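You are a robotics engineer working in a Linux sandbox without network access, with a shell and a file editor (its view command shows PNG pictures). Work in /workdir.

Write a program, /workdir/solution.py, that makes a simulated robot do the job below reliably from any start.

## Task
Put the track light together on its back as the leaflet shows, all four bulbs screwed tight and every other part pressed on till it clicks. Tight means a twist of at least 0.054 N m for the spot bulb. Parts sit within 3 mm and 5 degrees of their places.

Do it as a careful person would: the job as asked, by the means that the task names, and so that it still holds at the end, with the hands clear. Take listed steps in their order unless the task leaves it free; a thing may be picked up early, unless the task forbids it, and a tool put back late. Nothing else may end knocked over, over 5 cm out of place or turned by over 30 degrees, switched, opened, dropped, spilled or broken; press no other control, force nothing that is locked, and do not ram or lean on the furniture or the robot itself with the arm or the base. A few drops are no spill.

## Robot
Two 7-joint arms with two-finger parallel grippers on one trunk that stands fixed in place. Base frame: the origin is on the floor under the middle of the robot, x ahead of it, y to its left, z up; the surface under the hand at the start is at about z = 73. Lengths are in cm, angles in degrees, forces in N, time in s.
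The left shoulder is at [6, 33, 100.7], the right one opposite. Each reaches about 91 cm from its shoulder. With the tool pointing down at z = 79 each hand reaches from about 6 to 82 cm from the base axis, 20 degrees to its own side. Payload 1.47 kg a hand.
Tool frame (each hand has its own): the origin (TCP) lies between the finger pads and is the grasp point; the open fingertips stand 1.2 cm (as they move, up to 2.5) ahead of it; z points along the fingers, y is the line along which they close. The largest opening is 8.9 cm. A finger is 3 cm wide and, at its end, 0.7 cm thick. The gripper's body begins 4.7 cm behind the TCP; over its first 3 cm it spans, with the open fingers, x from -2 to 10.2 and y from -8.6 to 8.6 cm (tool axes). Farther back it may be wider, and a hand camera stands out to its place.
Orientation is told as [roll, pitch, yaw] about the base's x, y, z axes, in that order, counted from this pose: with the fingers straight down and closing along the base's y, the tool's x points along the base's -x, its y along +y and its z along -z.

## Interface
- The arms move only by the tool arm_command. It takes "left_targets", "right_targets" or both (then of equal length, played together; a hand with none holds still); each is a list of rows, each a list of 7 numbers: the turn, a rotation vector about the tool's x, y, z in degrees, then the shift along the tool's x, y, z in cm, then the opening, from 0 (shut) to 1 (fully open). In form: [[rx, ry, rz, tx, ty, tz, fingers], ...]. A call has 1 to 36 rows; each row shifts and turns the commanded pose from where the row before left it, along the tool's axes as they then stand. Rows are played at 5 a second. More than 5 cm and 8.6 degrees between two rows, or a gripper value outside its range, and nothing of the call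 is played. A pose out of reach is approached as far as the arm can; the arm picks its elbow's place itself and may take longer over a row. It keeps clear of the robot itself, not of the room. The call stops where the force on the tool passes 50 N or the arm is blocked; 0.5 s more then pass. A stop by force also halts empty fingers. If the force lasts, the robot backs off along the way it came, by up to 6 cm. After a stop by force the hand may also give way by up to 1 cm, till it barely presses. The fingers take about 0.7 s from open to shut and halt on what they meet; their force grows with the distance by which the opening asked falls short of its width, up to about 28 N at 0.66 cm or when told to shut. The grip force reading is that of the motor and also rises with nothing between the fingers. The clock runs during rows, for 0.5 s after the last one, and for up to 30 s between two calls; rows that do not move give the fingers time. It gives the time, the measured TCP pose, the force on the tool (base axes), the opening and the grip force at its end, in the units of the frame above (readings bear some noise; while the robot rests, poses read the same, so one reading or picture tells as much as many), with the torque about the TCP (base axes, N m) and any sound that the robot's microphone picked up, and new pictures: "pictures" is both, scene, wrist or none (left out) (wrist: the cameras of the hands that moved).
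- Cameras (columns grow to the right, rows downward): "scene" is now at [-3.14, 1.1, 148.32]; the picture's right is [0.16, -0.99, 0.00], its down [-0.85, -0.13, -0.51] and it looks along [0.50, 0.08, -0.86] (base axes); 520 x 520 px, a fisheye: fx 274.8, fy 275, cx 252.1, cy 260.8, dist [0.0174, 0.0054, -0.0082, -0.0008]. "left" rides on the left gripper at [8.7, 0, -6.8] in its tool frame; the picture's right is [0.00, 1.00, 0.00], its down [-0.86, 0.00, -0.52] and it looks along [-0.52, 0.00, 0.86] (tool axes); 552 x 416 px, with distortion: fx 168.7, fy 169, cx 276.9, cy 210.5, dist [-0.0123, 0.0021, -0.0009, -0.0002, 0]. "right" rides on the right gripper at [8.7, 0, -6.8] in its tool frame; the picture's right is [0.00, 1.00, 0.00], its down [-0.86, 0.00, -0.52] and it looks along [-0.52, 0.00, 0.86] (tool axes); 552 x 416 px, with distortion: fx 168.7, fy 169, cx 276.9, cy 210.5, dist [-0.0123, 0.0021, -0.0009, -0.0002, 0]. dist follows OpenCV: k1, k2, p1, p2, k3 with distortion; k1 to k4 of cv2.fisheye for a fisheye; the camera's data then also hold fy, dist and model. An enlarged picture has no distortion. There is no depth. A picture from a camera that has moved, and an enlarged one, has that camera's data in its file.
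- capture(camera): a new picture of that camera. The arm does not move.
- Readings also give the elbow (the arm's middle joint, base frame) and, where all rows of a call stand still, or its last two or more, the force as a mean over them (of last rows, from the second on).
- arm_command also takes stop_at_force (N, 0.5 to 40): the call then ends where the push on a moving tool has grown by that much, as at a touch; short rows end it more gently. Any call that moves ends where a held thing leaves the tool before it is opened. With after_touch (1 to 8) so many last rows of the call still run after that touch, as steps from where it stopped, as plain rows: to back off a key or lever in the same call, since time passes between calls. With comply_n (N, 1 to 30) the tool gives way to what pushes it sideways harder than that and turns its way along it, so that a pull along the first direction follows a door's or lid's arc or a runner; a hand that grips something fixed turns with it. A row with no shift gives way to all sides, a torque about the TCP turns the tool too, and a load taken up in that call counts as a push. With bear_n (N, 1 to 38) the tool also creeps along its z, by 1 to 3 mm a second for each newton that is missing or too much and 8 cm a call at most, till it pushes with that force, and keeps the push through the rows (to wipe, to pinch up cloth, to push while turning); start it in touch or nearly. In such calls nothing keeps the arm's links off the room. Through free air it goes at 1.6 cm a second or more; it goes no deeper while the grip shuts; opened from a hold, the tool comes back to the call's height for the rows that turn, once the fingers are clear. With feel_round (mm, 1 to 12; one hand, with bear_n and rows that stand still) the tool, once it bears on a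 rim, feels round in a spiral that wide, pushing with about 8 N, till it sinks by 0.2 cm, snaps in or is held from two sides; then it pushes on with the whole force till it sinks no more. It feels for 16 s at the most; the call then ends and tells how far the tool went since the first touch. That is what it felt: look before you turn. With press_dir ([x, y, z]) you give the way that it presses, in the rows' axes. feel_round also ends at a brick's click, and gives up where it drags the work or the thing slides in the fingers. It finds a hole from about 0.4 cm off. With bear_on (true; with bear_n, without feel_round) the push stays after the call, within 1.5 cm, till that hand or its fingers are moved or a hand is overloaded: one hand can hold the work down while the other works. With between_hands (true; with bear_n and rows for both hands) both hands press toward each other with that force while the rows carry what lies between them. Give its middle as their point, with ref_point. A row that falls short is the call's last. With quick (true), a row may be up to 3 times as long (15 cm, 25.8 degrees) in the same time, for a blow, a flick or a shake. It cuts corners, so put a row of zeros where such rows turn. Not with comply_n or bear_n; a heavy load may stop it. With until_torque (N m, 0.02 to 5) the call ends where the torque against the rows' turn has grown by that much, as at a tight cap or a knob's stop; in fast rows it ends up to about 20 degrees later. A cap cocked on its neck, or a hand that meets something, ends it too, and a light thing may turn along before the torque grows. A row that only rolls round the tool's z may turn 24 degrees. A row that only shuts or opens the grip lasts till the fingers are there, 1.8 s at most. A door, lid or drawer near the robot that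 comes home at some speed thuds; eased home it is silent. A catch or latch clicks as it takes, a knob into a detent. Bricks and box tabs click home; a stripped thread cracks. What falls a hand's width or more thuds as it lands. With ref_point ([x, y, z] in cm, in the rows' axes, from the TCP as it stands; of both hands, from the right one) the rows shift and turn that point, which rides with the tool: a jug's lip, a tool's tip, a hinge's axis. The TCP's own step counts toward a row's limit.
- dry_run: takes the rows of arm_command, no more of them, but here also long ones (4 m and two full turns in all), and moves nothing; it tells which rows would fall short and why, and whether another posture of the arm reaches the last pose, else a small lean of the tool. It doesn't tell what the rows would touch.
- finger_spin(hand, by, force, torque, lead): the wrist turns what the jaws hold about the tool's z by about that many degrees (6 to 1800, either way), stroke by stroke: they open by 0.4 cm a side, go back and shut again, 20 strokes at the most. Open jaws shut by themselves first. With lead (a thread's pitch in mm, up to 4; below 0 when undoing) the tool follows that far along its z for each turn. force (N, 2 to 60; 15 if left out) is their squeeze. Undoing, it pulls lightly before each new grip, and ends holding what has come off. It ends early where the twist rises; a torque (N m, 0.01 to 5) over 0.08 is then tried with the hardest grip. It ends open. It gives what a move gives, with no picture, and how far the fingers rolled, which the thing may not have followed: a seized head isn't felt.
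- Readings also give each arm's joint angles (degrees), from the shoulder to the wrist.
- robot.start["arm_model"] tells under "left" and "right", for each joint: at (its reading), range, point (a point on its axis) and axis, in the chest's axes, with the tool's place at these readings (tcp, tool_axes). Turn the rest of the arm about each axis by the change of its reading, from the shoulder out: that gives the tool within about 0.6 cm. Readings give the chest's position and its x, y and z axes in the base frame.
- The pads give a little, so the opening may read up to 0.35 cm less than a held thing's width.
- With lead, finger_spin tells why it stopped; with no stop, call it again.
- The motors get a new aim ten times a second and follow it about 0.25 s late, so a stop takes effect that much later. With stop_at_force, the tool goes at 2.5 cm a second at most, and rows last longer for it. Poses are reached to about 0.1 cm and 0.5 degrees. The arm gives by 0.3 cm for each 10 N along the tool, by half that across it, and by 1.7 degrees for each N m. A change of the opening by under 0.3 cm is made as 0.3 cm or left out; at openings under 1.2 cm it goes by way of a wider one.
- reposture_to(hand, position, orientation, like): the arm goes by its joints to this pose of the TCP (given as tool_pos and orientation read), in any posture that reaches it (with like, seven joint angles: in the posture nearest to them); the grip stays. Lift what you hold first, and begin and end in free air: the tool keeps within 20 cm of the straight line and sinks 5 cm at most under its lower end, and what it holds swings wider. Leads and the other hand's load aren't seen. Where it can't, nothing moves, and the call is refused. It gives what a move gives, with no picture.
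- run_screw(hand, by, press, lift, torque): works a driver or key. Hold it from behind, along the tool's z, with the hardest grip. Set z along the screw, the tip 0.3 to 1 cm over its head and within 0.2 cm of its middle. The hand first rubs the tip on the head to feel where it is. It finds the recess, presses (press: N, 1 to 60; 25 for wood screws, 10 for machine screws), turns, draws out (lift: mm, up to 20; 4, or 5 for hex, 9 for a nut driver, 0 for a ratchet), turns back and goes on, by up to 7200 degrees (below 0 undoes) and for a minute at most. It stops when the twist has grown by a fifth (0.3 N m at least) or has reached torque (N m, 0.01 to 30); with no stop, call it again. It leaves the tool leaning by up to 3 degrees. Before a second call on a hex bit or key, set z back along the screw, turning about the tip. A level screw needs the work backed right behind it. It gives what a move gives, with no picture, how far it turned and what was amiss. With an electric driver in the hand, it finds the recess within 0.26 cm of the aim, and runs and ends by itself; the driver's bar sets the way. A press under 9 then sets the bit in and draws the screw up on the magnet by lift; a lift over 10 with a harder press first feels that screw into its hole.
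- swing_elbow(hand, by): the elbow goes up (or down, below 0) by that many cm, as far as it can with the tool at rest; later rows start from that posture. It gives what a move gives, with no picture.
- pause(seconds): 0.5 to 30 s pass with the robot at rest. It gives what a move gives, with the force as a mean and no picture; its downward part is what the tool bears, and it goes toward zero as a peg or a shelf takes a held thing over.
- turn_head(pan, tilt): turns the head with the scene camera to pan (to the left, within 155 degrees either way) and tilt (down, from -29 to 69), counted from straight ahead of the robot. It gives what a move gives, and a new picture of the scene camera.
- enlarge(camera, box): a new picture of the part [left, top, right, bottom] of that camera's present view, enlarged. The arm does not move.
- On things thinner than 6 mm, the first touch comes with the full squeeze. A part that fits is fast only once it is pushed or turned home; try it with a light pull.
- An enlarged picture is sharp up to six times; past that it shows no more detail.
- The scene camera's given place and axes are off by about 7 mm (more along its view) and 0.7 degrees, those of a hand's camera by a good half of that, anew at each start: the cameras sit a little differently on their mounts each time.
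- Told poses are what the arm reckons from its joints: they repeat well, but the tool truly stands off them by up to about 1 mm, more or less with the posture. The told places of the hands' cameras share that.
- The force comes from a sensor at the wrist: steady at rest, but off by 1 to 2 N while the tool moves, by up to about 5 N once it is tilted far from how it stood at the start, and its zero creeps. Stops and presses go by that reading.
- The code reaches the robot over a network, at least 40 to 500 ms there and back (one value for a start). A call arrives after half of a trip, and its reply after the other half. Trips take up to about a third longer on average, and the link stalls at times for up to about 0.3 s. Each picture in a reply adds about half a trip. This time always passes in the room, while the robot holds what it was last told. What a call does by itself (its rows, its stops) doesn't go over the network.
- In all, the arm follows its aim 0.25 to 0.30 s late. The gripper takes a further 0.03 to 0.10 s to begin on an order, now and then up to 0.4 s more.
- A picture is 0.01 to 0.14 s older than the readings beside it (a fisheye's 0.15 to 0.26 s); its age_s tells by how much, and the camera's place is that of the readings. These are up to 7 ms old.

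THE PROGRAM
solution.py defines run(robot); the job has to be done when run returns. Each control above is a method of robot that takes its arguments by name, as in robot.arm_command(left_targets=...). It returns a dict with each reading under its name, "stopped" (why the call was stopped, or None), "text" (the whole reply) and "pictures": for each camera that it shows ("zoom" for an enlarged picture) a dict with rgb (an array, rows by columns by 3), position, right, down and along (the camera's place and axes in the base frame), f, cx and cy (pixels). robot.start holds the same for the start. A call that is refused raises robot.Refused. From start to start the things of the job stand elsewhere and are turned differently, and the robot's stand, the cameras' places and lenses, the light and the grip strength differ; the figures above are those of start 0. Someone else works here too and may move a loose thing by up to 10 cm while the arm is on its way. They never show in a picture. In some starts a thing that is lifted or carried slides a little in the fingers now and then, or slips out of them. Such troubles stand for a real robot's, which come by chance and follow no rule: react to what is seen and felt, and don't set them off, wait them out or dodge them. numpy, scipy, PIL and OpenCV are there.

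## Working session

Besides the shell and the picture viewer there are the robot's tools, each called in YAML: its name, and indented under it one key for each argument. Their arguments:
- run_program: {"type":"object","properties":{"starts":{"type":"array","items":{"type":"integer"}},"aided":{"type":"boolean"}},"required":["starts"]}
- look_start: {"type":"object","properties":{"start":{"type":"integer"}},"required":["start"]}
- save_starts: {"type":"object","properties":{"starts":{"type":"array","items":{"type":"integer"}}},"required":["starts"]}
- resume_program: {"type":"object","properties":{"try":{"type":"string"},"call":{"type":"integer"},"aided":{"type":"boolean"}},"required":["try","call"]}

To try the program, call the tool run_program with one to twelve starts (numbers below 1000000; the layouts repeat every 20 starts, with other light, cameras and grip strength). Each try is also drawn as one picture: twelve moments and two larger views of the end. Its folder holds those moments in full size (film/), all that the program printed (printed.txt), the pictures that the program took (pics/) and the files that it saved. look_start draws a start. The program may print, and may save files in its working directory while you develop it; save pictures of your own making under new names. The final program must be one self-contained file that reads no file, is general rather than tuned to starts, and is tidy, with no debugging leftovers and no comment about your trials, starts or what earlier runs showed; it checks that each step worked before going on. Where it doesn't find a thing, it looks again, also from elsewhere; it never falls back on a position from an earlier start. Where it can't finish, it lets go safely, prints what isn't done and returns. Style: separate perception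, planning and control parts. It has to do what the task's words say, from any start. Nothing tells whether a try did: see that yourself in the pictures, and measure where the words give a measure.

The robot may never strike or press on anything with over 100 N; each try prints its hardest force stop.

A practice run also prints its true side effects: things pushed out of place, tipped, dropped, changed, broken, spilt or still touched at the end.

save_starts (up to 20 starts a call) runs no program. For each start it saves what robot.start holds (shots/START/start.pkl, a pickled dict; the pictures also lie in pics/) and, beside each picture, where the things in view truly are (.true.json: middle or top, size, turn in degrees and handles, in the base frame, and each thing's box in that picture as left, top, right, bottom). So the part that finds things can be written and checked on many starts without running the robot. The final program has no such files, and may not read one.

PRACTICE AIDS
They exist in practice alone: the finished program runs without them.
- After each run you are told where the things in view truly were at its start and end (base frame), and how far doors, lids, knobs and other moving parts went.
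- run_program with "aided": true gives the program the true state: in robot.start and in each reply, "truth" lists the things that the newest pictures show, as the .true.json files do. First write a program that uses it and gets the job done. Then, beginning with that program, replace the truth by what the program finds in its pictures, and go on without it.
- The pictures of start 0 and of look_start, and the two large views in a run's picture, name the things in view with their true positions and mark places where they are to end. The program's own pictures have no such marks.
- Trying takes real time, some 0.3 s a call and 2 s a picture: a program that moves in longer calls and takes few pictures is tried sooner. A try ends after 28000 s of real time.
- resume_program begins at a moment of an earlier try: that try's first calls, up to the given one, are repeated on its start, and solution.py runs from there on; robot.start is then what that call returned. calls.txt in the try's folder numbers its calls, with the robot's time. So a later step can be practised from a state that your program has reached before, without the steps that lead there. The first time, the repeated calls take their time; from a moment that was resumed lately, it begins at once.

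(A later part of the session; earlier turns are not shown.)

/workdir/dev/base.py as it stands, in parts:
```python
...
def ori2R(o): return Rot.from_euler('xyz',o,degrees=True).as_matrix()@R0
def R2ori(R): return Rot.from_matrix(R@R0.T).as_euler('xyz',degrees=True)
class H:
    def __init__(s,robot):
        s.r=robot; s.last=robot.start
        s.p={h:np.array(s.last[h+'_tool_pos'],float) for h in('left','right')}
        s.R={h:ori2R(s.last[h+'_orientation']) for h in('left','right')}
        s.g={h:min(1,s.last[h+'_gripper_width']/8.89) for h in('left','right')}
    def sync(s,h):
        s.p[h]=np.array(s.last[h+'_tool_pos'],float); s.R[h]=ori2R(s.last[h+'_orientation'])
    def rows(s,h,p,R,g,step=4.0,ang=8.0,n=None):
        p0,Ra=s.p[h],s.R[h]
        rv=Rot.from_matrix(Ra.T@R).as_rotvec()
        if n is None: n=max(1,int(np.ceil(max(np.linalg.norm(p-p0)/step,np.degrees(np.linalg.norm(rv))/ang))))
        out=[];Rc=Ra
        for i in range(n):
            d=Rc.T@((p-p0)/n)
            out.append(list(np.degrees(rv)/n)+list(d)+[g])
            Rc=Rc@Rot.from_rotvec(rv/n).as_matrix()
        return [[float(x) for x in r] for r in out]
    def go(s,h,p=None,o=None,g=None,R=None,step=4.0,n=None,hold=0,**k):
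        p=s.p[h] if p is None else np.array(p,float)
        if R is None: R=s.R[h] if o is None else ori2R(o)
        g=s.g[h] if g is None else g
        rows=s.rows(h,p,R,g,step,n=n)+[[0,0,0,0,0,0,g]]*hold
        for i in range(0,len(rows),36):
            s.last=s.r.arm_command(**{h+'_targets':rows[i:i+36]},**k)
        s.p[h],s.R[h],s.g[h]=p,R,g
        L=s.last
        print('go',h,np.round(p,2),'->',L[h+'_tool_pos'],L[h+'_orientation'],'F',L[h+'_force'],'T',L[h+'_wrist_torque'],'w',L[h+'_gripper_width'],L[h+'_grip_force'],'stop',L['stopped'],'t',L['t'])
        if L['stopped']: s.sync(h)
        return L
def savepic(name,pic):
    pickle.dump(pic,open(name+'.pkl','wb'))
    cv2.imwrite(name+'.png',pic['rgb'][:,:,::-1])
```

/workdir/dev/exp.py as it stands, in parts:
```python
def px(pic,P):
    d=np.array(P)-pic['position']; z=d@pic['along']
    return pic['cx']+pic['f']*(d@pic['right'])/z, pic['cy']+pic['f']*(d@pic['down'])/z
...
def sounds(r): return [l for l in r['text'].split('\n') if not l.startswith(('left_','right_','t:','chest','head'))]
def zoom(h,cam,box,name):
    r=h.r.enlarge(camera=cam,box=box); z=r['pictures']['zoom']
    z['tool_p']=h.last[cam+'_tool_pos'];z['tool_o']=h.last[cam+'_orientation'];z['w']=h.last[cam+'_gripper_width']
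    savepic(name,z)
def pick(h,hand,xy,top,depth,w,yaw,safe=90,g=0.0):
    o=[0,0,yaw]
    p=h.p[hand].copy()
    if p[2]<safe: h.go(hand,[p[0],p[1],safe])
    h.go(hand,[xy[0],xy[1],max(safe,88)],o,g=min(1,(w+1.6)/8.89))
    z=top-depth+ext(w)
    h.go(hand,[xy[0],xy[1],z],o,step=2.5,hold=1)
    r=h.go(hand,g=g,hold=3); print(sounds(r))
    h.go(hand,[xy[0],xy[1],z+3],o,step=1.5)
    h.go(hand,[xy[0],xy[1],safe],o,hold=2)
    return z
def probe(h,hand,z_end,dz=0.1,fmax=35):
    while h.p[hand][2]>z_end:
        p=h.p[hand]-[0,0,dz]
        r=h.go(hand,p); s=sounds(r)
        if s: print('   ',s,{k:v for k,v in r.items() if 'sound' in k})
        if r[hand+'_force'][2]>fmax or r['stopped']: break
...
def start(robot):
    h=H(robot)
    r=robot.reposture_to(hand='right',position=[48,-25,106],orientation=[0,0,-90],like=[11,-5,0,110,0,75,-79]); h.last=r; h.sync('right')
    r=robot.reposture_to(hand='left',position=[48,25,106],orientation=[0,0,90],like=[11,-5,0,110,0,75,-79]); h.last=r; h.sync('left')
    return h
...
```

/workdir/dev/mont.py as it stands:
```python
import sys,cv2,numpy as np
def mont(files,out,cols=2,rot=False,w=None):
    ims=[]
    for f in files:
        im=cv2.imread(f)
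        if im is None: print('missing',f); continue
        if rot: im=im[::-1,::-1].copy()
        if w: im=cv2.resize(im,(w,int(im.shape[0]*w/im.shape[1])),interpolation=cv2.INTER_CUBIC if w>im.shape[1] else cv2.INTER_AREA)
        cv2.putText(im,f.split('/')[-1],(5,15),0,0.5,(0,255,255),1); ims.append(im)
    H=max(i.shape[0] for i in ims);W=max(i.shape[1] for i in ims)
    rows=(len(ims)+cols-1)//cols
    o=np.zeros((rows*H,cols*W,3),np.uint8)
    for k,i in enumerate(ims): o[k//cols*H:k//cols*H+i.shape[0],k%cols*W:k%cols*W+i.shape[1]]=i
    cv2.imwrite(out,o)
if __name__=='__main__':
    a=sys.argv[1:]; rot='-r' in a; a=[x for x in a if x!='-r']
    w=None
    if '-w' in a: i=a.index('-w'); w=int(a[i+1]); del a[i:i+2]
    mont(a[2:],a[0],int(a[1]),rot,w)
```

View /workdir/pics/m1.png

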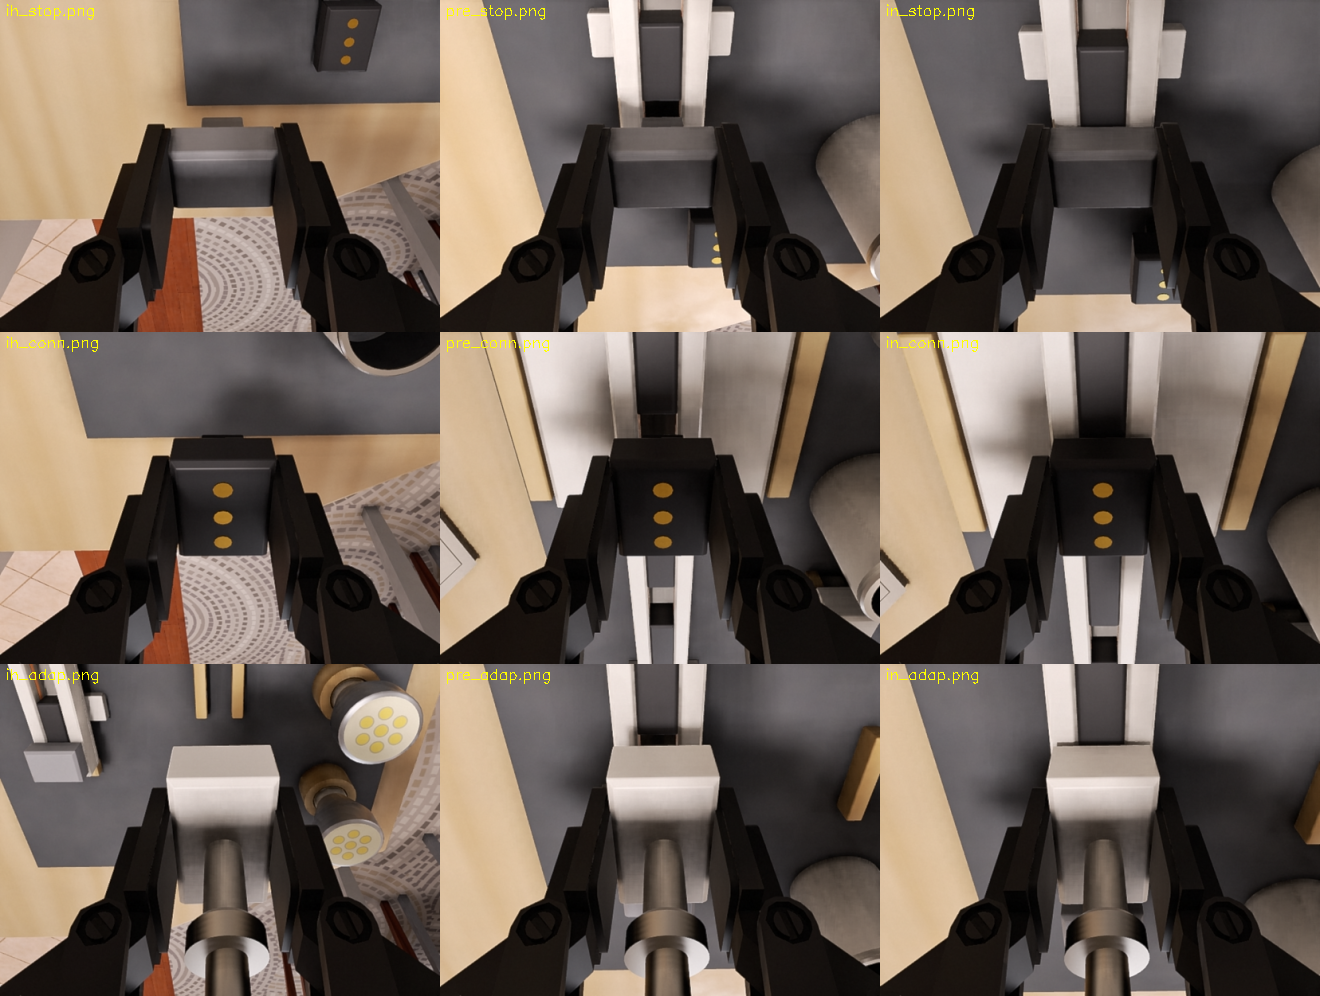

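```bash
cd /workdir; python3 - <<'EOF'
s=open('dev/base.py').read()
s=s.replace("""        print('go',h,np.round(p,2),'->',L[h+'_tool_pos'],L[h+'_orientation'],'F',L[h+'_force'],'T',L[h+'_wrist_torque'],'w',L[h+'_gripper_width'],L[h+'_grip_force'],'stop',L['stopped'],'t',L['t'])""",
"""        if s.verbose or L['stopped']: s.say(h,np.round(p,2))""")
s=s.replace("class H:\n","""class H:
    verbose=False
    def say(s,h,tag=''):
        L=s.last
        extra=[l for l in L['text'].split('\\n') if not (l.startswith(('left_','right_','t:','chest','head','stops so')) or 'joints allow' in l)]
        print(tag,L[h+'_tool_pos'],L[h+'_orientation'],'F',L[h+'_force'],'Tz',L[h+'_wrist_torque'][2],'w',L[h+'_gripper_width'],'t',L['t'],*extra)
    def fix(s,h,p,o):
        # close the loop on the measured pose
        s.go(h,p,o,hold=1)
        for i in range(3):
            s.sync(h)
            if np.abs(s.p[h]-p).max()<0.04: break
            s.go(h,p,o,hold=1)
        s.p[h]=np.array(p,float); s.R[h]=ori2R(o)
""")
open('dev/base.py','w').write(s)
s=open('dev/exp.py').read()
s=s.replace("    h.go(hand,[xy[0],xy[1],z],o,step=2.5,hold=1)\n","    h.go(hand,[xy[0],xy[1],z+2],o,step=2.5);h.fix(hand,[xy[0],xy[1],z],o)\n")
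s=s.replace("print(sounds(r))","h.say(hand,'gripped')")
s=s.replace("""r=h.go(hand,p); s=sounds(r)
        if s: print('   ',s,{k:v for k,v in r.items() if 'sound' in k})""","""r=h.go(hand,p); h.say(hand,'  %.2f'%p[2])""")
open('dev/exp.py','w').write(s)
EOF
cat dev/base.py dev/exp.py > solution.py; cat >> solution.py <<'EOF'
def show(h,hand,name):
    s=1 if hand=='left' else -1
    h.go(hand,[48,s*14,102],[0,0,s*90])
    for k,o in enumerate([[-s*75,0,s*90],[-s*100,0,s*90]][:1]):
        h.go(hand,[42,s*8,112],o,hold=2); h.say(hand,'show')
        r=h.r.turn_head(pan=s*8,tilt=40); pic=r['pictures']['scene']
        u,v=px(pic,h.p[hand]+h.R[hand]@[0,0,2.5])
        r=h.r.enlarge(camera='scene',box=[int(u-40),int(v-40),int(u+40),int(v+40)]); savepic(name+str(k),r['pictures']['zoom'])
    h.go(hand,[48,s*14,102],[0,0,s*90])
def run(robot):
    h=start(robot); L='left'; o=[0,0,90]; BOX=[166,170,386,335]
    z=pick(h,L,(70.8,39.2),77.6,0.8,3.5,90); show(h,L,'v_stop')
    h.go(L,[66,30.4,90],o); h.fix(L,[66,30.4,z+2.8],o); probe(h,L,z-1.5,0.25,30)
    h.go(L,g=0.6,hold=2); h.say(L,'open'); h.go(L,h.p[L]+[0,0,10])
    z=pick(h,L,(63,39.2),77.55,0.8,3.2,90); show(h,L,'v_conn')
    h.go(L,[66,1.7,90],o); h.fix(L,[66,1.7,z+2.8],o); probe(h,L,z-1.5,0.25,30)
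    h.go(L,g=0.6,hold=2);h.say(L,'open'); h.go(L,h.p[L]+[0,0,10]); h.go(L,[60,25,92])
    z=pick(h,L,(54.5,25.7),78.2,1.3,3.2,90,safe=92); show(h,L,'v_adap')
    h.go(L,[66,24.2,92],o); h.fix(L,[66,24.2,z+2.8],o); probe(h,L,z-1.5,0.25,30)
    h.go(L,g=0.6,hold=2);h.say(L,'open'); h.go(L,h.p[L]+[0,0,14],pictures='wrist')
EOF
```

```text
(no output)
```

run_program:
  starts: [0]

```text
start 0: the program ran to its end; ended at 129 s after 97 calls; force stops 0; side effects: none; picture: runs/007_start0/film.png
truly, at the start (base frame, cm): end stop middle [70.8, 39.2, 76.2], turned -90.0 degrees; track adapter middle [54.5, 25.7, 78.8], turned -90.0 degrees; track adapter middle [54.5, -13.3, 78.8], turned -90.0 degrees; track adapter middle [54.5, -22.3, 78.8], turned -90.0 degrees; end stop middle [70.8, -35.8, 76.2], turned -90.0 degrees; lamp holder middle [45.5, 16.9, 77.2], turned -90.0 degrees; lamp holder middle [45.5, -4.1, 77.2], turned -90.0 degrees; power connector middle [63.0, 39.2, 76.2], turned -90.0 degrees; lamp holder middle [45.5, -13.5, 77.2], turned -90.0 degrees; spot bulb middle [45.5, 35.2, 78.3], turned -90.0 degrees; connector cover middle [63.5, -36.6, 76.9], turned -90.0 degrees; spot bulb middle [45.5, -22.8, 78.3], turned -90.0 degrees; spot bulb middle [45.5, -31.8, 78.3], turned -90.0 degrees; lamp shade middle [54.5, 35.2, 77.7], turned -90.0 degrees; track adapter middle [54.5, 16.7, 78.8], turned -90.0 degrees; lamp shade middle [54.5, -3.8, 77.7], turned -90.0 degrees
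truly, at the end (base frame, cm): end stop middle [66.1, 30.4, 77.6], turned -90.0 degrees; track adapter middle [66.1, 24.2, 80.2], turned -90.0 degrees; track adapter middle [54.5, -13.3, 78.8], turned -90.0 degrees; track adapter middle [54.5, -22.3, 78.8], turned -90.0 degrees; end stop middle [70.8, -35.8, 76.2], turned -90.0 degrees; lamp holder middle [45.5, 16.9, 77.2], turned -90.0 degrees; lamp holder middle [45.5, -4.1, 77.2], turned -90.0 degrees; power connector middle [66.1, 1.7, 78.6], turned -90.0 degrees; lamp holder middle [45.5, -13.5, 77.2], turned -90.0 degrees; spot bulb middle [45.5, 35.2, 78.3], turned -90.0 degrees; connector cover middle [63.5, -36.6, 76.9], turned -90.0 degrees; spot bulb middle [45.5, -22.8, 78.3], turned -90.0 degrees; spot bulb middle [45.5, -31.8, 78.3], turned -90.0 degrees; lamp shade middle [54.5, 35.2, 77.7], turned -90.0 degrees; track adapter middle [54.5, 16.7, 78.8], turned -90.0 degrees; lamp shade middle [54.5, -3.8, 77.7], turned -90.0 degrees
.2 t 61.6
  81.75 [66.0, 1.66, 81.78] [0.1, 0.2, 89.7] F [0.3, 0.3, -0.3] Tz 0.0 w 3.2 t 71.0
  81.50 [66.1, 1.63, 81.77] [0.1, 0.2, 89.7] F [-1.5, 0.4, 2.9] Tz 0.03 w 3.2 t 71.8
  81.25 [66.08, 1.61, 81.74] [0.1, 0.1, 89.8] F [-3.2, 1.5, 5.6] Tz 0.06 w 3.2 t 72.7
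  81.00 [66.08, 1.61, 81.74] [0.1, 0.2, 89.8] F [-5.9, 3.0, 10.1] Tz 0.07 w 3.2 t 73.5
  80.75 [66.08, 1.61, 81.73] [0.1, 0.2, 89.9] F [-7.2, 3.9, 12.9] Tz 0.09 w 3.2 t 74.4
  80.50 [66.08, 1.61, 81.73] [0.0, 0.2, 89.9] F [-9.9, 4.7, 16.9] Tz 0.11 w 3.2 t 75.2
  80.25 [66.08, 1.62, 81.73] [0.0, 0.2, 90.0] F [-10.3, 4.5, 19.2] Tz 0.16 w 3.2 t 76.1
  80.00 [66.09, 1.61, 81.73] [0.0, 0.2, 90.0] F [-13.4, 7.3, 23.5] Tz 0.15 w 3.2 t 76.9
  79.75 [66.09, 1.62, 81.72] [0.0, 0.3, 90.0] F [-13.8, 6.3, 26.2] Tz 0.17 w 3.2 t 77.8
  79.50 [66.11, 1.65, 81.71] [0.1, 0.3, 90.0] F [-16.7, 7.9, 30.3] Tz 0.15 w 3.2 t 78.6
open [66.1, 1.67, 81.69] [0.3, 0.3, 90.1] F [-0.1, 0.1, 0.2] Tz 0.01 w 5.29 t 81.1
gripped [54.56, 25.69, 79.36] [-0.1, -0.3, 90.1] F [-0.4, -0.2, 0.4] Tz 0.0 w 3.2 t 93.3
show [42.0, 7.88, 111.9] [-75.2, -0.4, 90.1] F [-0.1, -0.8, -0.6] Tz 0.14 w 3.2 t 100.9
  81.90 [66.04, 24.24, 81.91] [-0.2, 0.0, 90.0] F [0.1, -0.7, -0.3] Tz 0.0 w 3.2 t 114.0
  81.65 [66.05, 24.21, 81.79] [-0.2, 0.0, 90.0] F [-0.8, -0.9, 2.1] Tz 0.0 w 3.2 t 114.8
  81.40 [66.08, 24.18, 81.66] [-0.2, 0.0, 90.0] F [-2.2, -0.4, 5.7] Tz 0.02 w 3.2 t 115.7
  81.15 [66.06, 24.19, 81.4] [-0.1, 0.0, 90.0] F [-1.8, -0.2, 5.4] Tz 0.0 w 3.2 t 116.5
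  80.90 [66.06, 24.19, 81.35] [-0.1, 0.0, 90.0] F [-3.6, 0.0, 8.1] Tz 0.01 w 3.2 t 117.4
  80.65 [66.06, 24.19, 81.31] [-0.1, 0.0, 90.0] F [-5.2, 0.0, 11.8] Tz 0.0 w 3.2 t 118.2
  80.40 [66.08, 24.19, 81.25] [-0.1, -0.1, 90.0] F [-7.1, 0.3, 14.6] Tz 0.01 w 3.2 t 119.1
  80.15 [66.08, 24.22, 81.18] [-0.1, 0.0, 90.0] F [-8.6, -0.3, 17.7] Tz 0.0 w 3.2 t 119.9
  79.90 [66.05, 24.2, 80.77] [-0.3, -0.1, 90.1] F [-5.4, 0.6, 13.6] Tz 0.02 w 3.2 t 120.8 heard: snap
  79.65 [66.06, 24.19, 80.76] [-0.2, -0.1, 90.1] F [-9.1, -0.3, 18.1] Tz 0.04 w 3.2 t 121.6
  79.40 [66.07, 24.19, 80.76] [-0.3, -0.2, 90.0] F [-10.0, 0.0, 22.3] Tz 0.05 w 3.2 t 122.5
  79.15 [66.07, 24.19, 80.76] [-0.3, -0.2, 90.0] F [-11.9, 0.5, 25.4] Tz 0.02 w 3.2 t 123.3
  78.90 [66.08, 24.19, 80.75] [-0.3, -0.1, 90.0] F [-14.7, 1.1, 30.0] Tz 0.03 w 3.2 t 124.2
  78.65 [66.11, 24.19, 80.67] [-0.3, 0.0, 90.0] F [-15.8, 1.3, 31.9] Tz 0.02 w 3.2 t 125.1
open [66.11, 24.19, 80.68] [-0.2, 0.0, 90.0] F [0.5, -0.2, 0.0] Tz 0.0 w 5.29 t 127.3
```

```bash
cd /workdir; R=runs/007_start0; head -22 $R/printed.txt | cut -c1-150; python3 dev/mont.py pics/m1.png 3 -w 440 $R/v_stop0.png $R/v_conn0.png $R/v_adap0.png
```

```text
gripped [70.8, 39.23, 79.22] [0.2, 0.2, 90.0] F [0.1, -0.2, 0.0] Tz 0.0 w 3.49 t 13.6
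show [41.94, 8.16, 111.95] [-75.0, 0.0, 90.1] F [-0.3, -0.1, 0.2] Tz 0.05 w 3.49 t 21.8
  81.78 [66.01, 30.43, 81.84] [0.0, 0.1, 90.3] F [-0.1, -0.5, 2.0] Tz 0.0 w 3.49 t 32.3
  81.53 [65.98, 30.45, 81.47] [0.0, 0.1, 90.3] F [0.3, -1.2, 0.0] Tz -0.01 w 3.49 t 33.2
  81.28 [66.01, 30.45, 81.3] [0.0, 0.1, 90.3] F [0.1, -0.5, 0.0] Tz 0.01 w 3.49 t 34.0
  81.03 [65.99, 30.43, 80.99] [0.0, 0.1, 90.3] F [-0.2, -0.4, 0.4] Tz 0.0 w 3.49 t 34.9
  80.78 [66.03, 30.46, 80.92] [0.0, 0.1, 90.3] F [-1.0, 0.2, 2.9] Tz -0.01 w 3.49 t 35.7
  80.53 [66.03, 30.46, 80.91] [0.1, 0.1, 90.3] F [-3.5, -0.2, 7.3] Tz -0.02 w 3.49 t 36.6
  80.28 [66.04, 30.46, 80.91] [0.1, 0.1, 90.2] F [-5.7, 0.0, 10.6] Tz -0.04 w 3.49 t 37.5
  80.03 [66.05, 30.46, 80.9] [0.1, 0.1, 90.2] F [-8.1, 0.2, 15.1] Tz -0.06 w 3.49 t 38.3
  79.78 [66.04, 30.46, 80.89] [0.0, 0.1, 90.2] F [-8.2, 0.0, 17.5] Tz -0.06 w 3.49 t 39.1
  79.53 [66.02, 30.44, 80.81] [0.1, 0.1, 90.2] F [-11.7, 0.0, 21.5] Tz -0.02 w 3.49 t 40.0 heard: snap
  79.28 [66.03, 30.44, 80.81] [0.1, 0.1, 90.2] F [-14.0, 0.6, 25.0] Tz -0.06 w 3.49 t 40.8
  79.03 [66.03, 30.44, 80.81] [0.0, 0.1, 90.2] F [-14.6, 0.3, 29.3] Tz -0.06 w 3.49 t 41.7
  78.78 [66.04, 30.44, 80.79] [0.0, 0.1, 90.2] F [-16.4, 0.4, 32.1] Tz -0.07 w 3.49 t 42.5
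open [66.04, 30.44, 80.79] [-0.1, 0.1, 90.2] F [-0.1, -0.4, 0.1] Tz 0.0 w 5.29 t 44.8
gripped [63.05, 39.21, 79.24] [-0.1, -0.4, 90.2] F [0.2, 0.0, 0.5] Tz 0.0 w 3.2 t 53.7
show [42.13, 7.91, 111.87] [-74.9, -0.2, 90.1] F [-0.3, -0.3, -0.7] Tz 0.06 w 3.2 t 61.6
  81.75 [66.0, 1.66, 81.78] [0.1, 0.2, 89.7] F [0.3, 0.3, -0.3] Tz 0.0 w 3.2 t 71.0
  81.50 [66.1, 1.63, 81.77] [0.1, 0.2, 89.7] F [-1.5, 0.4, 2.9] Tz 0.03 w 3.2 t 71.8
  81.25 [66.08, 1.61, 81.74] [0.1, 0.1, 89.8] F [-3.2, 1.5, 5.6] Tz 0.06 w 3.2 t 72.7
  81.00 [66.08, 1.61, 81.74] [0.1, 0.2, 89.8] F [-5.9, 3.0, 10.1] Tz 0.07 w 3.2 t 73.5
```

View /workdir/pics/m1.png

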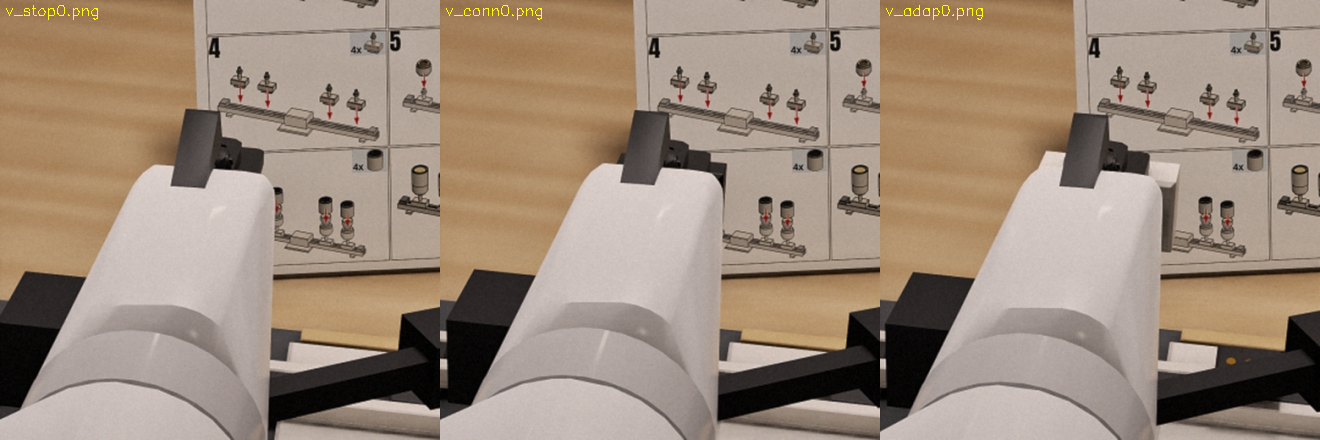

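```bash
cd /workdir
cat >> dev/exp.py <<'EOF'
def cmd(h,hand,tag,rows,**k):
    try: h.last=h.r.arm_command(**{hand+'_targets':rows},**k)
    except h.r.Refused as e: print(tag,'REFUSED',e); return
    h.sync(hand); h.say(hand,tag); return h.last
def down(h,hand,d,f=4,step=0.25):
    n=int(np.ceil(d/step)); return cmd(h,hand,'down',[[0,0,0,0,0,d/n,h.g[hand]]]*n,stop_at_force=f)
def still(h,hand,n): return [[0,0,0,0,0,0,h.g[hand]]]*n
def release(h,hand,w,up=10):
    h.go(hand,g=min(1,(w+1.6)/8.89),hold=2); h.say(hand,'open'); h.sync(hand); h.go(hand,h.p[hand]+[0,0,up],step=2.5)
EOF
cat dev/base.py dev/exp.py > solution.py; cat >> solution.py <<'EOF'
def run(robot):
    h=start(robot); L='left'; o=[0,0,90]; BOX=[166,150,386,315]
    z=pick(h,L,(70.8,39.2),77.6,0.8,3.5,90)
    h.go(L,[66,30.4,90],o); h.fix(L,[66,30.4,z+3],o); down(h,L,2)
    cmd(h,L,'bear+comply',still(h,L,15),bear_n=26,comply_n=2)
    release(h,L,3.5)
    z=pick(h,L,(63,39.2),77.55,0.8,3.2,90)
    h.go(L,[66,1.7,90],o); h.fix(L,[66.1,1.5,z+3],o); down(h,L,2)
    cmd(h,L,'feel',still(h,L,5),bear_n=26,feel_round=3)
    cmd(h,L,'bear',still(h,L,10),bear_n=28)
    release(h,L,3.2); h.go(L,[60,25,92])
    z=pick(h,L,(54.5,25.7),78.2,1.3,3.2,90,safe=92)
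    h.go(L,[66,24.2,92],o); h.fix(L,[66,24.2,z+3],o); down(h,L,2)
    cmd(h,L,'bear',still(h,L,15),bear_n=26)
    release(h,L,3.2,14); x,y=h.p[L][:2]
    h.go(L,[66,24.2,94],o,hold=2); zoom(h,L,[196,120,356,240],'top_adap')
    z=pick(h,L,(45.5,16.9),79.6,2.8,5.6,90,safe=94); zoom(h,L,BOX,'ih_holder')
    h.go(L,[x,y,94],o); h.fix(L,[x,y,z+10],o); zoom(h,L,BOX,'pre_holder'); down(h,L,3)
    probe(h,L,z+6,0.3,28)
    release(h,L,5.6,8); zoom(h,L,[196,120,356,240],'top_holder')
EOF
```

```text
(no output)
```

run_program:
  starts: [0]

```text
start 0: the program ran to its end; ended at 137 s after 85 calls; force stops 0; side effects: none; picture: runs/008_start0/film.png
truly, at the start (base frame, cm): end stop middle [70.8, 39.2, 76.2], turned -90.0 degrees; track adapter middle [54.5, 25.7, 78.8], turned -90.0 degrees; track adapter middle [54.5, -13.3, 78.8], turned -90.0 degrees; track adapter middle [54.5, -22.3, 78.8], turned -90.0 degrees; end stop middle [70.8, -35.8, 76.2], turned -90.0 degrees; lamp holder middle [45.5, 16.9, 77.2], turned -90.0 degrees; lamp holder middle [45.5, -4.1, 77.2], turned -90.0 degrees; power connector middle [63.0, 39.2, 76.2], turned -90.0 degrees; lamp holder middle [45.5, -13.5, 77.2], turned -90.0 degrees; spot bulb middle [45.5, 35.2, 78.3], turned -90.0 degrees; connector cover middle [63.5, -36.6, 76.9], turned -90.0 degrees; spot bulb middle [45.5, -22.8, 78.3], turned -90.0 degrees; spot bulb middle [45.5, -31.8, 78.3], turned -90.0 degrees; lamp shade middle [54.5, 35.2, 77.7], turned -90.0 degrees; track adapter middle [54.5, 16.7, 78.8], turned -90.0 degrees; lamp shade middle [54.5, -3.8, 77.7], turned -90.0 degrees
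truly, at the end (base frame, cm): end stop middle [65.8, 30.4, 77.6], turned -90.0 degrees; track adapter middle [65.8, 24.2, 80.2], turned -90.0 degrees; track adapter middle [54.5, -13.3, 78.8], turned -90.0 degrees; track adapter middle [54.5, -22.3, 78.8], turned -90.0 degrees; end stop middle [70.8, -35.8, 76.2], turned -90.0 degrees; lamp holder middle [65.8, 24.2, 85.3], turned -91.0 degrees; lamp holder middle [45.5, -4.1, 77.2], turned -90.0 degrees; power connector middle [65.7, 1.7, 78.9], turned -91.0 degrees; lamp holder middle [45.5, -13.5, 77.2], turned -90.0 degrees; spot bulb middle [45.5, 35.2, 78.3], turned -90.0 degrees; connector cover middle [63.5, -36.6, 76.9], turned -90.0 degrees; spot bulb middle [45.5, -22.8, 78.3], turned -90.0 degrees; spot bulb middle [45.5, -31.8, 78.3], turned -90.0 degrees; lamp shade middle [54.5, 35.2, 77.7], turned -90.0 degrees; track adapter middle [54.5, 16.7, 78.8], turned -90.0 degrees; lamp shade middle [54.5, -3.8, 77.7], turned -90.0 degrees
ine, as far along as the tool got
feel [66.32, 1.74, 82.1] [-0.4, 0.1, 89.2] F [-1.5, 0.6, 7.4] Tz 0.03 w 1.69 t 68.5 the left tool went since the first touch: [0.1, 0.27, 0.06]
bear [66.39, 1.69, 82.11] [-0.4, 0.2, 89.5] F [-10.4, 6.0, 27.5] Tz -0.11 w 1.69 t 71.1
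open [66.38, 1.69, 82.13] [-0.4, 0.2, 89.5] F [-0.3, -0.4, 0.3] Tz 0.01 w 4.75 t 74.0
gripped [54.49, 25.73, 79.35] [0.2, -0.2, 89.7] F [-0.1, -0.5, 0.5] Tz 0.0 w 3.2 t 85.2
[54.5  25.7  82.35] [54.49, 25.73, 82.39] [0.2, -0.2, 89.7] F [-0.5, -0.1, 0.9] Tz 0.0 w 1.94 t 86.4 stopped in row 2 (left hand): the held thing left the tool; the commanded pose is now the measured one
down [65.86, 24.32, 82.1] [-0.1, -0.1, 90.1] F [-3.5, -0.1, 2.8] Tz 0.01 w 1.91 t 95.3 stopped in row 3 (left hand): the force on the tool changed by as much as was asked; the commanded pose now lies on the row's line, as far along as the tool got
bear [65.9, 24.32, 82.1] [0.0, -0.1, 90.1] F [-14.6, 2.0, 25.0] Tz -0.03 w 1.91 t 98.9
open [65.9, 24.32, 82.11] [-0.1, -0.1, 90.1] F [-0.3, -0.2, 0.1] Tz 0.0 w 4.79 t 101.8
gripped [45.56, 16.93, 78.96] [-0.1, -0.1, 90.1] F [-0.3, -0.3, -0.3] Tz 0.0 w 5.62 t 112.7
down [65.92, 24.25, 87.99] [-0.3, 0.0, 89.6] F [-0.2, -0.7, -0.5] Tz 0.0 w 5.62 t 124.2 stopped in row 6 (left hand): the force on the tool changed by as much as was asked; the commanded pose now lies on the row's line, as far along as the tool got
  87.69 [65.93, 24.31, 87.88] [-0.3, 0.1, 89.5] F [-1.1, -1.5, 2.7] Tz 0.0 w 5.62 t 125.0
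  87.39 [65.93, 24.29, 87.79] [-0.3, 0.1, 89.6] F [-2.2, -0.6, 5.5] Tz 0.01 w 5.62 t 125.8
  87.09 [65.94, 24.3, 87.54] [-0.3, 0.1, 89.6] F [-3.6, -0.6, 7.0] Tz 0.0 w 5.62 t 126.7
  86.79 [65.96, 24.3, 87.49] [-0.3, 0.0, 89.6] F [-4.3, -0.3, 9.7] Tz 0.0 w 5.62 t 127.5
  86.49 [66.0, 24.27, 87.41] [-0.4, 0.1, 89.6] F [-6.1, 0.3, 13.2] Tz 0.0 w 5.62 t 128.4
  86.19 [66.05, 24.27, 87.36] [-0.4, 0.1, 89.5] F [-7.3, 0.2, 16.4] Tz 0.0 w 5.62 t 129.2
  85.89 [66.06, 24.27, 87.3] [-0.6, 0.1, 89.5] F [-7.9, 0.1, 18.5] Tz 0.0 w 5.62 t 130.1
  85.59 [66.09, 24.25, 86.91] [-0.5, 0.1, 89.5] F [-7.3, -0.6, 18.3] Tz 0.01 w 5.62 t 130.9 heard: snap
  85.29 [66.11, 24.24, 86.87] [-0.5, 0.1, 89.5] F [-9.3, -0.5, 21.9] Tz 0.01 w 5.62 t 131.8
  84.99 [66.14, 24.23, 86.87] [-0.5, 0.1, 89.5] F [-10.5, 0.2, 25.3] Tz 0.01 w 5.62 t 132.6
  84.69 [66.15, 24.22, 86.85] [-0.6, 0.1, 89.6] F [-11.1, 0.5, 28.9] Tz 0.01 w 5.62 t 133.5
open [66.11, 24.23, 86.86] [-0.2, 0.1, 89.5] F [-0.4, -0.2, 0.3] Tz 0.0 w 7.2 t 135.8
```

```bash
cd /workdir; R=runs/008_start0; head -16 $R/printed.txt | cut -c1-330; ls $R/film; python3 dev/mont.py pics/m1.png 2 -w 480 $R/top_adap.png $R/ih_holder.png $R/pre_holder.png $R/top_holder.png
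```

```text
gripped [70.83, 39.23, 79.23] [0.2, 0.2, 89.5] F [0.1, -0.7, -0.1] Tz 0.0 w 3.53 t 13.8
down [66.04, 30.4, 81.65] [0.4, 0.2, 90.2] F [-0.2, -0.3, 0.2] Tz 0.0 w 3.49 t 22.6 stopped in row 5 (left hand): the force on the tool changed by as much as was asked; the commanded pose now lies on the row's line, as far along as the tool got
bear+comply [65.82, 30.45, 80.5] [0.5, 0.1, 90.2] F [-1.6, -0.2, 27.3] Tz 0.01 w 3.49 t 26.2 heard: snap
open [65.9, 30.49, 80.44] [0.5, 0.1, 90.2] F [-0.3, -0.7, 0.5] Tz 0.0 w 5.08 t 28.3
gripped [63.05, 39.2, 79.27] [0.2, -0.2, 89.6] F [0.5, -0.1, 1.6] Tz 0.02 w 1.8 t 38.7
down [66.17, 1.51, 82.04] [-0.3, -0.1, 90.1] F [0.1, -0.2, 0.4] Tz 0.0 w 1.76 t 51.2 stopped in row 4 (left hand): the force on the tool changed by as much as was asked; the commanded pose now lies on the row's line, as far along as the tool got
feel [66.32, 1.74, 82.1] [-0.4, 0.1, 89.2] F [-1.5, 0.6, 7.4] Tz 0.03 w 1.69 t 68.5 the left tool went since the first touch: [0.1, 0.27, 0.06]
bear [66.39, 1.69, 82.11] [-0.4, 0.2, 89.5] F [-10.4, 6.0, 27.5] Tz -0.11 w 1.69 t 71.1
open [66.38, 1.69, 82.13] [-0.4, 0.2, 89.5] F [-0.3, -0.4, 0.3] Tz 0.01 w 4.75 t 74.0
gripped [54.49, 25.73, 79.35] [0.2, -0.2, 89.7] F [-0.1, -0.5, 0.5] Tz 0.0 w 3.2 t 85.2
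[54.5  25.7  82.35] [54.49, 25.73, 82.39] [0.2, -0.2, 89.7] F [-0.5, -0.1, 0.9] Tz 0.0 w 1.94 t 86.4 stopped in row 2 (left hand): the held thing left the tool; the commanded pose is now the measured one
down [65.86, 24.32, 82.1] [-0.1, -0.1, 90.1] F [-3.5, -0.1, 2.8] Tz 0.01 w 1.91 t 95.3 stopped in row 3 (left hand): the force on the tool changed by as much as was asked; the commanded pose now lies on the row's line, as far along as the tool got
bear [65.9, 24.32, 82.1] [0.0, -0.1, 90.1] F [-14.6, 2.0, 25.0] Tz -0.03 w 1.91 t 98.9
open [65.9, 24.32, 82.11] [-0.1, -0.1, 90.1] F [-0.3, -0.2, 0.1] Tz 0.0 w 4.79 t 101.8
gripped [45.56, 16.93, 78.96] [-0.1, -0.1, 90.1] F [-0.3, -0.3, -0.3] Tz 0.0 w 5.62 t 112.7
down [65.92, 24.25, 87.99] [-0.3, 0.0, 89.6] F [-0.2, -0.7, -0.5] Tz 0.0 w 5.62 t 124.2 stopped in row 6 (left hand): the force on the tool changed by as much as was asked; the commanded pose now lies on the row's line, as far along as the tool got
00_0s.png
01_14s.png
02_26s.png
03_33s.png
04_45s.png
05_68s.png
06_80s.png
07_92s.png
08_105s.png
09_111s.png
10_124s.png
11_137s.png
```

View /workdir/pics/m1.png

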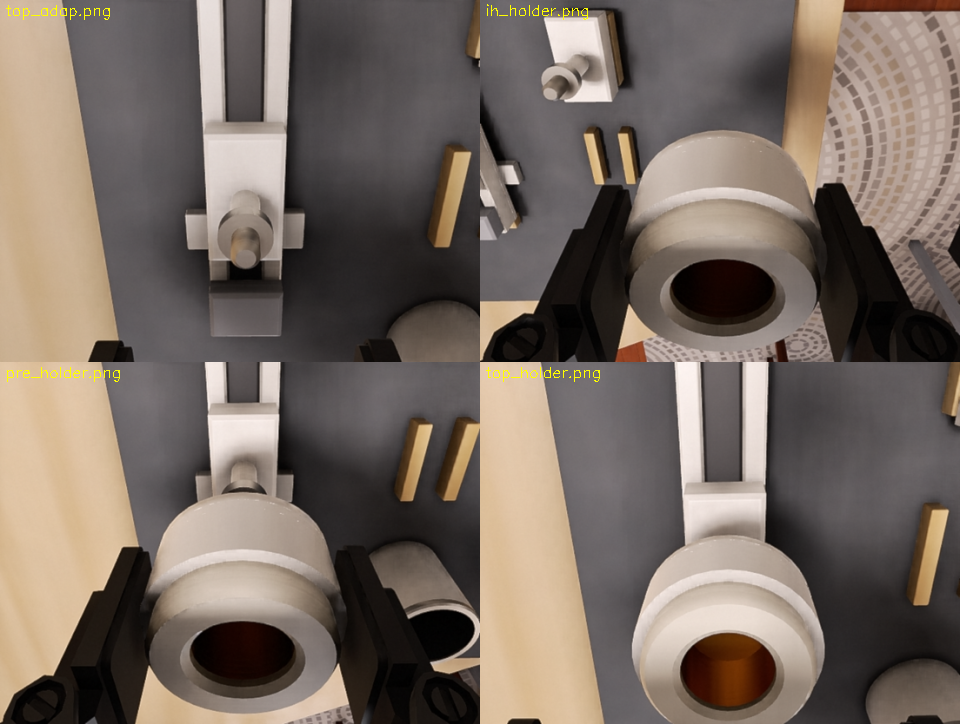

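```bash
cd /workdir; sed -n 18,52p runs/008_start0/calls.txt | tr '\n' ';'; cat dev/base.py dev/exp.py > solution.py; cat >> solution.py <<'EOF'
def run(robot):
    h=H(robot); h.say('left'); print(robot.start['text'])
    zoom(h,'left',[166,150,386,315],'a')
EOF
```

```text
18 31.2 s arm_command;19 32.6 s arm_command;20 33.7 s arm_command;21 34.7 s arm_command;22 35.8 s arm_command;23 36.9 s arm_command;24 38.7 s arm_command;25 39.8 s arm_command;26 41.2 s arm_command;27 44.6 s arm_command;28 46.7 s arm_command;29 47.8 s arm_command;30 48.8 s arm_command;31 49.9 s arm_command;32 51.2 s arm_command;33 68.5 s arm_command;34 71.1 s arm_command;35 74.0 s arm_command;36 75.5 s arm_command;37 77.7 s arm_command;38 78.7 s arm_command;39 80.3 s arm_command;40 81.4 s arm_command;41 82.5 s arm_command;42 83.5 s arm_command;43 85.2 s arm_command;44 86.4 s arm_command;45 88.1 s arm_command;46 89.5 s arm_command;47 90.9 s arm_command;48 92.0 s arm_command;49 93.0 s arm_command;50 94.1 s arm_command;51 95.3 s arm_command;52 98.9 s arm_command;
```

resume_program:
  try: "008_start0"
  call: 26

```text
start 0: the program ran to its end; ended at 41 s after 1 calls; force stops 0; side effects: tl feed is still touched; picture: runs/009_start0/film.png
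truly, at the start (base frame, cm): end stop middle [70.8, 39.2, 76.2], turned -90.0 degrees; track adapter middle [54.5, 25.7, 78.8], turned -90.0 degrees; track adapter middle [54.5, -13.3, 78.8], turned -90.0 degrees; track adapter middle [54.5, -22.3, 78.8], turned -90.0 degrees; end stop middle [70.8, -35.8, 76.2], turned -90.0 degrees; lamp holder middle [45.5, 16.9, 77.2], turned -90.0 degrees; lamp holder middle [45.5, -4.1, 77.2], turned -90.0 degrees; power connector middle [63.0, 39.2, 76.2], turned -90.0 degrees; lamp holder middle [45.5, -13.5, 77.2], turned -90.0 degrees; spot bulb middle [45.5, 35.2, 78.3], turned -90.0 degrees; connector cover middle [63.5, -36.6, 76.9], turned -90.0 degrees; spot bulb middle [45.5, -22.8, 78.3], turned -90.0 degrees; spot bulb middle [45.5, -31.8, 78.3], turned -90.0 degrees; lamp shade middle [54.5, 35.2, 77.7], turned -90.0 degrees; track adapter middle [54.5, 16.7, 78.8], turned -90.0 degrees; lamp shade middle [54.5, -3.8, 77.7], turned -90.0 degrees
truly, at the end (base frame, cm): end stop middle [65.8, 30.4, 77.6], turned -90.0 degrees; track adapter middle [54.5, 25.7, 78.8], turned -90.0 degrees; track adapter middle [54.5, -13.3, 78.8], turned -90.0 degrees; track adapter middle [54.5, -22.3, 78.8], turned -90.0 degrees; end stop middle [70.8, -35.8, 76.2], turned -90.0 degrees; lamp holder middle [45.5, 16.9, 77.2], turned -90.0 degrees; lamp holder middle [45.5, -4.1, 77.2], turned -90.0 degrees; power connector middle [62.7, 39.2, 87.0], turned -90.0 degrees; lamp holder middle [45.5, -13.5, 77.2], turned -90.0 degrees; spot bulb middle [45.5, 35.2, 78.3], turned -90.0 degrees; connector cover middle [63.5, -36.6, 76.9], turned -90.0 degrees; spot bulb middle [45.5, -22.8, 78.3], turned -90.0 degrees; spot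 bulb middle [45.5, -31.8, 78.3], turned -90.0 degrees; lamp shade middle [54.5, 35.2, 77.7], turned -90.0 degrees; track adapter middle [54.5, 16.7, 78.8], turned -90.0 degrees; lamp shade middle [54.5, -3.8, 77.7], turned -90.0 degrees
 [63.02, 39.18, 90.05] [0.2, -0.3, 89.6] F [0.2, -0.3, -0.1] Tz 0.0 w 1.76 t 41.2
t: 41.2
left_tool_pos: [63.02, 39.18, 90.05]
left_orientation: [0.2, -0.3, 89.6]
left_force: [0.2, -0.3, -0.1]
left_mean force: [-0.29, -0.09, 0.24]
left_wrist_torque: [0.05, 0.03, 0.0]
left_gripper_width: 1.76
left_grip_force: 27.8
left_joint angles: [-1.5, 23.4, -5.3, 97.3, 2.1, 59.6, -98.0]
left_elbow: [22.4, 33.89, 125.51]
right_tool_pos: [47.99, -24.95, 106.05]
right_orientation: [0.0, -0.1, -90.0]
right_force: [-0.5, -0.2, 0.3]
right_mean force: [-0.41, -0.29, 0.34]
right_wrist_torque: [0.03, -0.07, 0.0]
right_gripper_width: 8.89
right_grip_force: 0.0
right_joint angles: [12.1, -10.1, -1.1, 112.4, -0.3, 77.7, -78.9]
right_elbow: [6.1, -33.1, 130.52]
left joints allow a turn about the tool's z of: [80.0, -300.0]
chest position: [0.02, 0.0, 100.68]
chest axes: [[1.0, 0.0, 0.0], [0.0, 1.0, 0.0], [0.0, 0.0, 1.0]]
head pan, tilt: [8.9, 59.4]
```

resume_program:
  try: "008_start0"
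  call: 50

```text
start 0: the program ran to its end; ended at 95 s after 1 calls; force stops 0; side effects: tl stem0 is still touched; picture: runs/010_start0/film.png
truly, at the start (base frame, cm): end stop middle [70.8, 39.2, 76.2], turned -90.0 degrees; track adapter middle [54.5, 25.7, 78.8], turned -90.0 degrees; track adapter middle [54.5, -13.3, 78.8], turned -90.0 degrees; track adapter middle [54.5, -22.3, 78.8], turned -90.0 degrees; end stop middle [70.8, -35.8, 76.2], turned -90.0 degrees; lamp holder middle [45.5, 16.9, 77.2], turned -90.0 degrees; lamp holder middle [45.5, -4.1, 77.2], turned -90.0 degrees; power connector middle [63.0, 39.2, 76.2], turned -90.0 degrees; lamp holder middle [45.5, -13.5, 77.2], turned -90.0 degrees; spot bulb middle [45.5, 35.2, 78.3], turned -90.0 degrees; connector cover middle [63.5, -36.6, 76.9], turned -90.0 degrees; spot bulb middle [45.5, -22.8, 78.3], turned -90.0 degrees; spot bulb middle [45.5, -31.8, 78.3], turned -90.0 degrees; lamp shade middle [54.5, 35.2, 77.7], turned -90.0 degrees; track adapter middle [54.5, 16.7, 78.8], turned -90.0 degrees; lamp shade middle [54.5, -3.8, 77.7], turned -90.0 degrees
truly, at the end (base frame, cm): end stop middle [65.8, 30.4, 77.6], turned -90.0 degrees; track adapter middle [65.8, 24.2, 80.7], turned -90.0 degrees; track adapter middle [54.5, -13.3, 78.8], turned -90.0 degrees; track adapter middle [54.5, -22.3, 78.8], turned -90.0 degrees; end stop middle [70.8, -35.8, 76.2], turned -90.0 degrees; lamp holder middle [45.5, 16.9, 77.2], turned -90.0 degrees; lamp holder middle [45.5, -4.1, 77.2], turned -90.0 degrees; power connector middle [65.7, 1.7, 78.9], turned -91.0 degrees; lamp holder middle [45.5, -13.5, 77.2], turned -90.0 degrees; spot bulb middle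 [45.5, 35.2, 78.3], turned -90.0 degrees; connector cover middle [63.5, -36.6, 76.9], turned -90.0 degrees; spot bulb middle [45.5, -22.8, 78.3], turned -90.0 degrees; spot bulb middle [45.5, -31.8, 78.3], turned -90.0 degrees; lamp shade middle [54.5, 35.2, 77.7], turned -90.0 degrees; track adapter middle [54.5, 16.7, 78.8], turned -90.0 degrees; lamp shade middle [54.5, -3.8, 77.7], turned -90.0 degrees
 [65.79, 24.23, 81.26] [-0.1, 0.1, 90.1] F [6.2, -3.1, 12.0] Tz 0.06 w 3.2 t 94.5
t: 94.5
left_tool_pos: [65.79, 24.23, 81.26]
left_orientation: [-0.1, 0.1, 90.1]
left_force: [6.2, -3.1, 12.0]
left_wrist_torque: [-0.04, -0.32, 0.06]
left_gripper_width: 3.2
left_grip_force: 27.8
left_joint angles: [8.4, 35.6, -0.1, 93.4, 0.3, 50.9, -81.8]
left_elbow: [27.11, 29.91, 121.5]
right_tool_pos: [47.99, -25.0, 106.05]
right_orientation: [0.0, -0.1, -90.0]
right_force: [-0.1, -0.2, 0.2]
right_wrist_torque: [0.02, -0.01, -0.01]
right_gripper_width: 8.89
right_grip_force: 0.0
right_joint angles: [12.1, -10.1, -1.1, 112.4, -0.3, 77.7, -78.9]
right_elbow: [6.1, -33.08, 130.51]
left joints allow a turn about the tool's z of: [120.0, -290.0]
chest position: [0.01, -0.01, 100.68]
chest axes: [[1.0, 0.0, 0.0001], [0.0, 1.0, 0.0002], [-0.0001, -0.0002, 1.0]]
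head pan, tilt: [8.9, 59.4]
```

```bash
cd /workdir; python3 dev/mont.py pics/m1.png 2 runs/009_start0/a.png runs/010_start0/a.png
```

```text
(no output)
```

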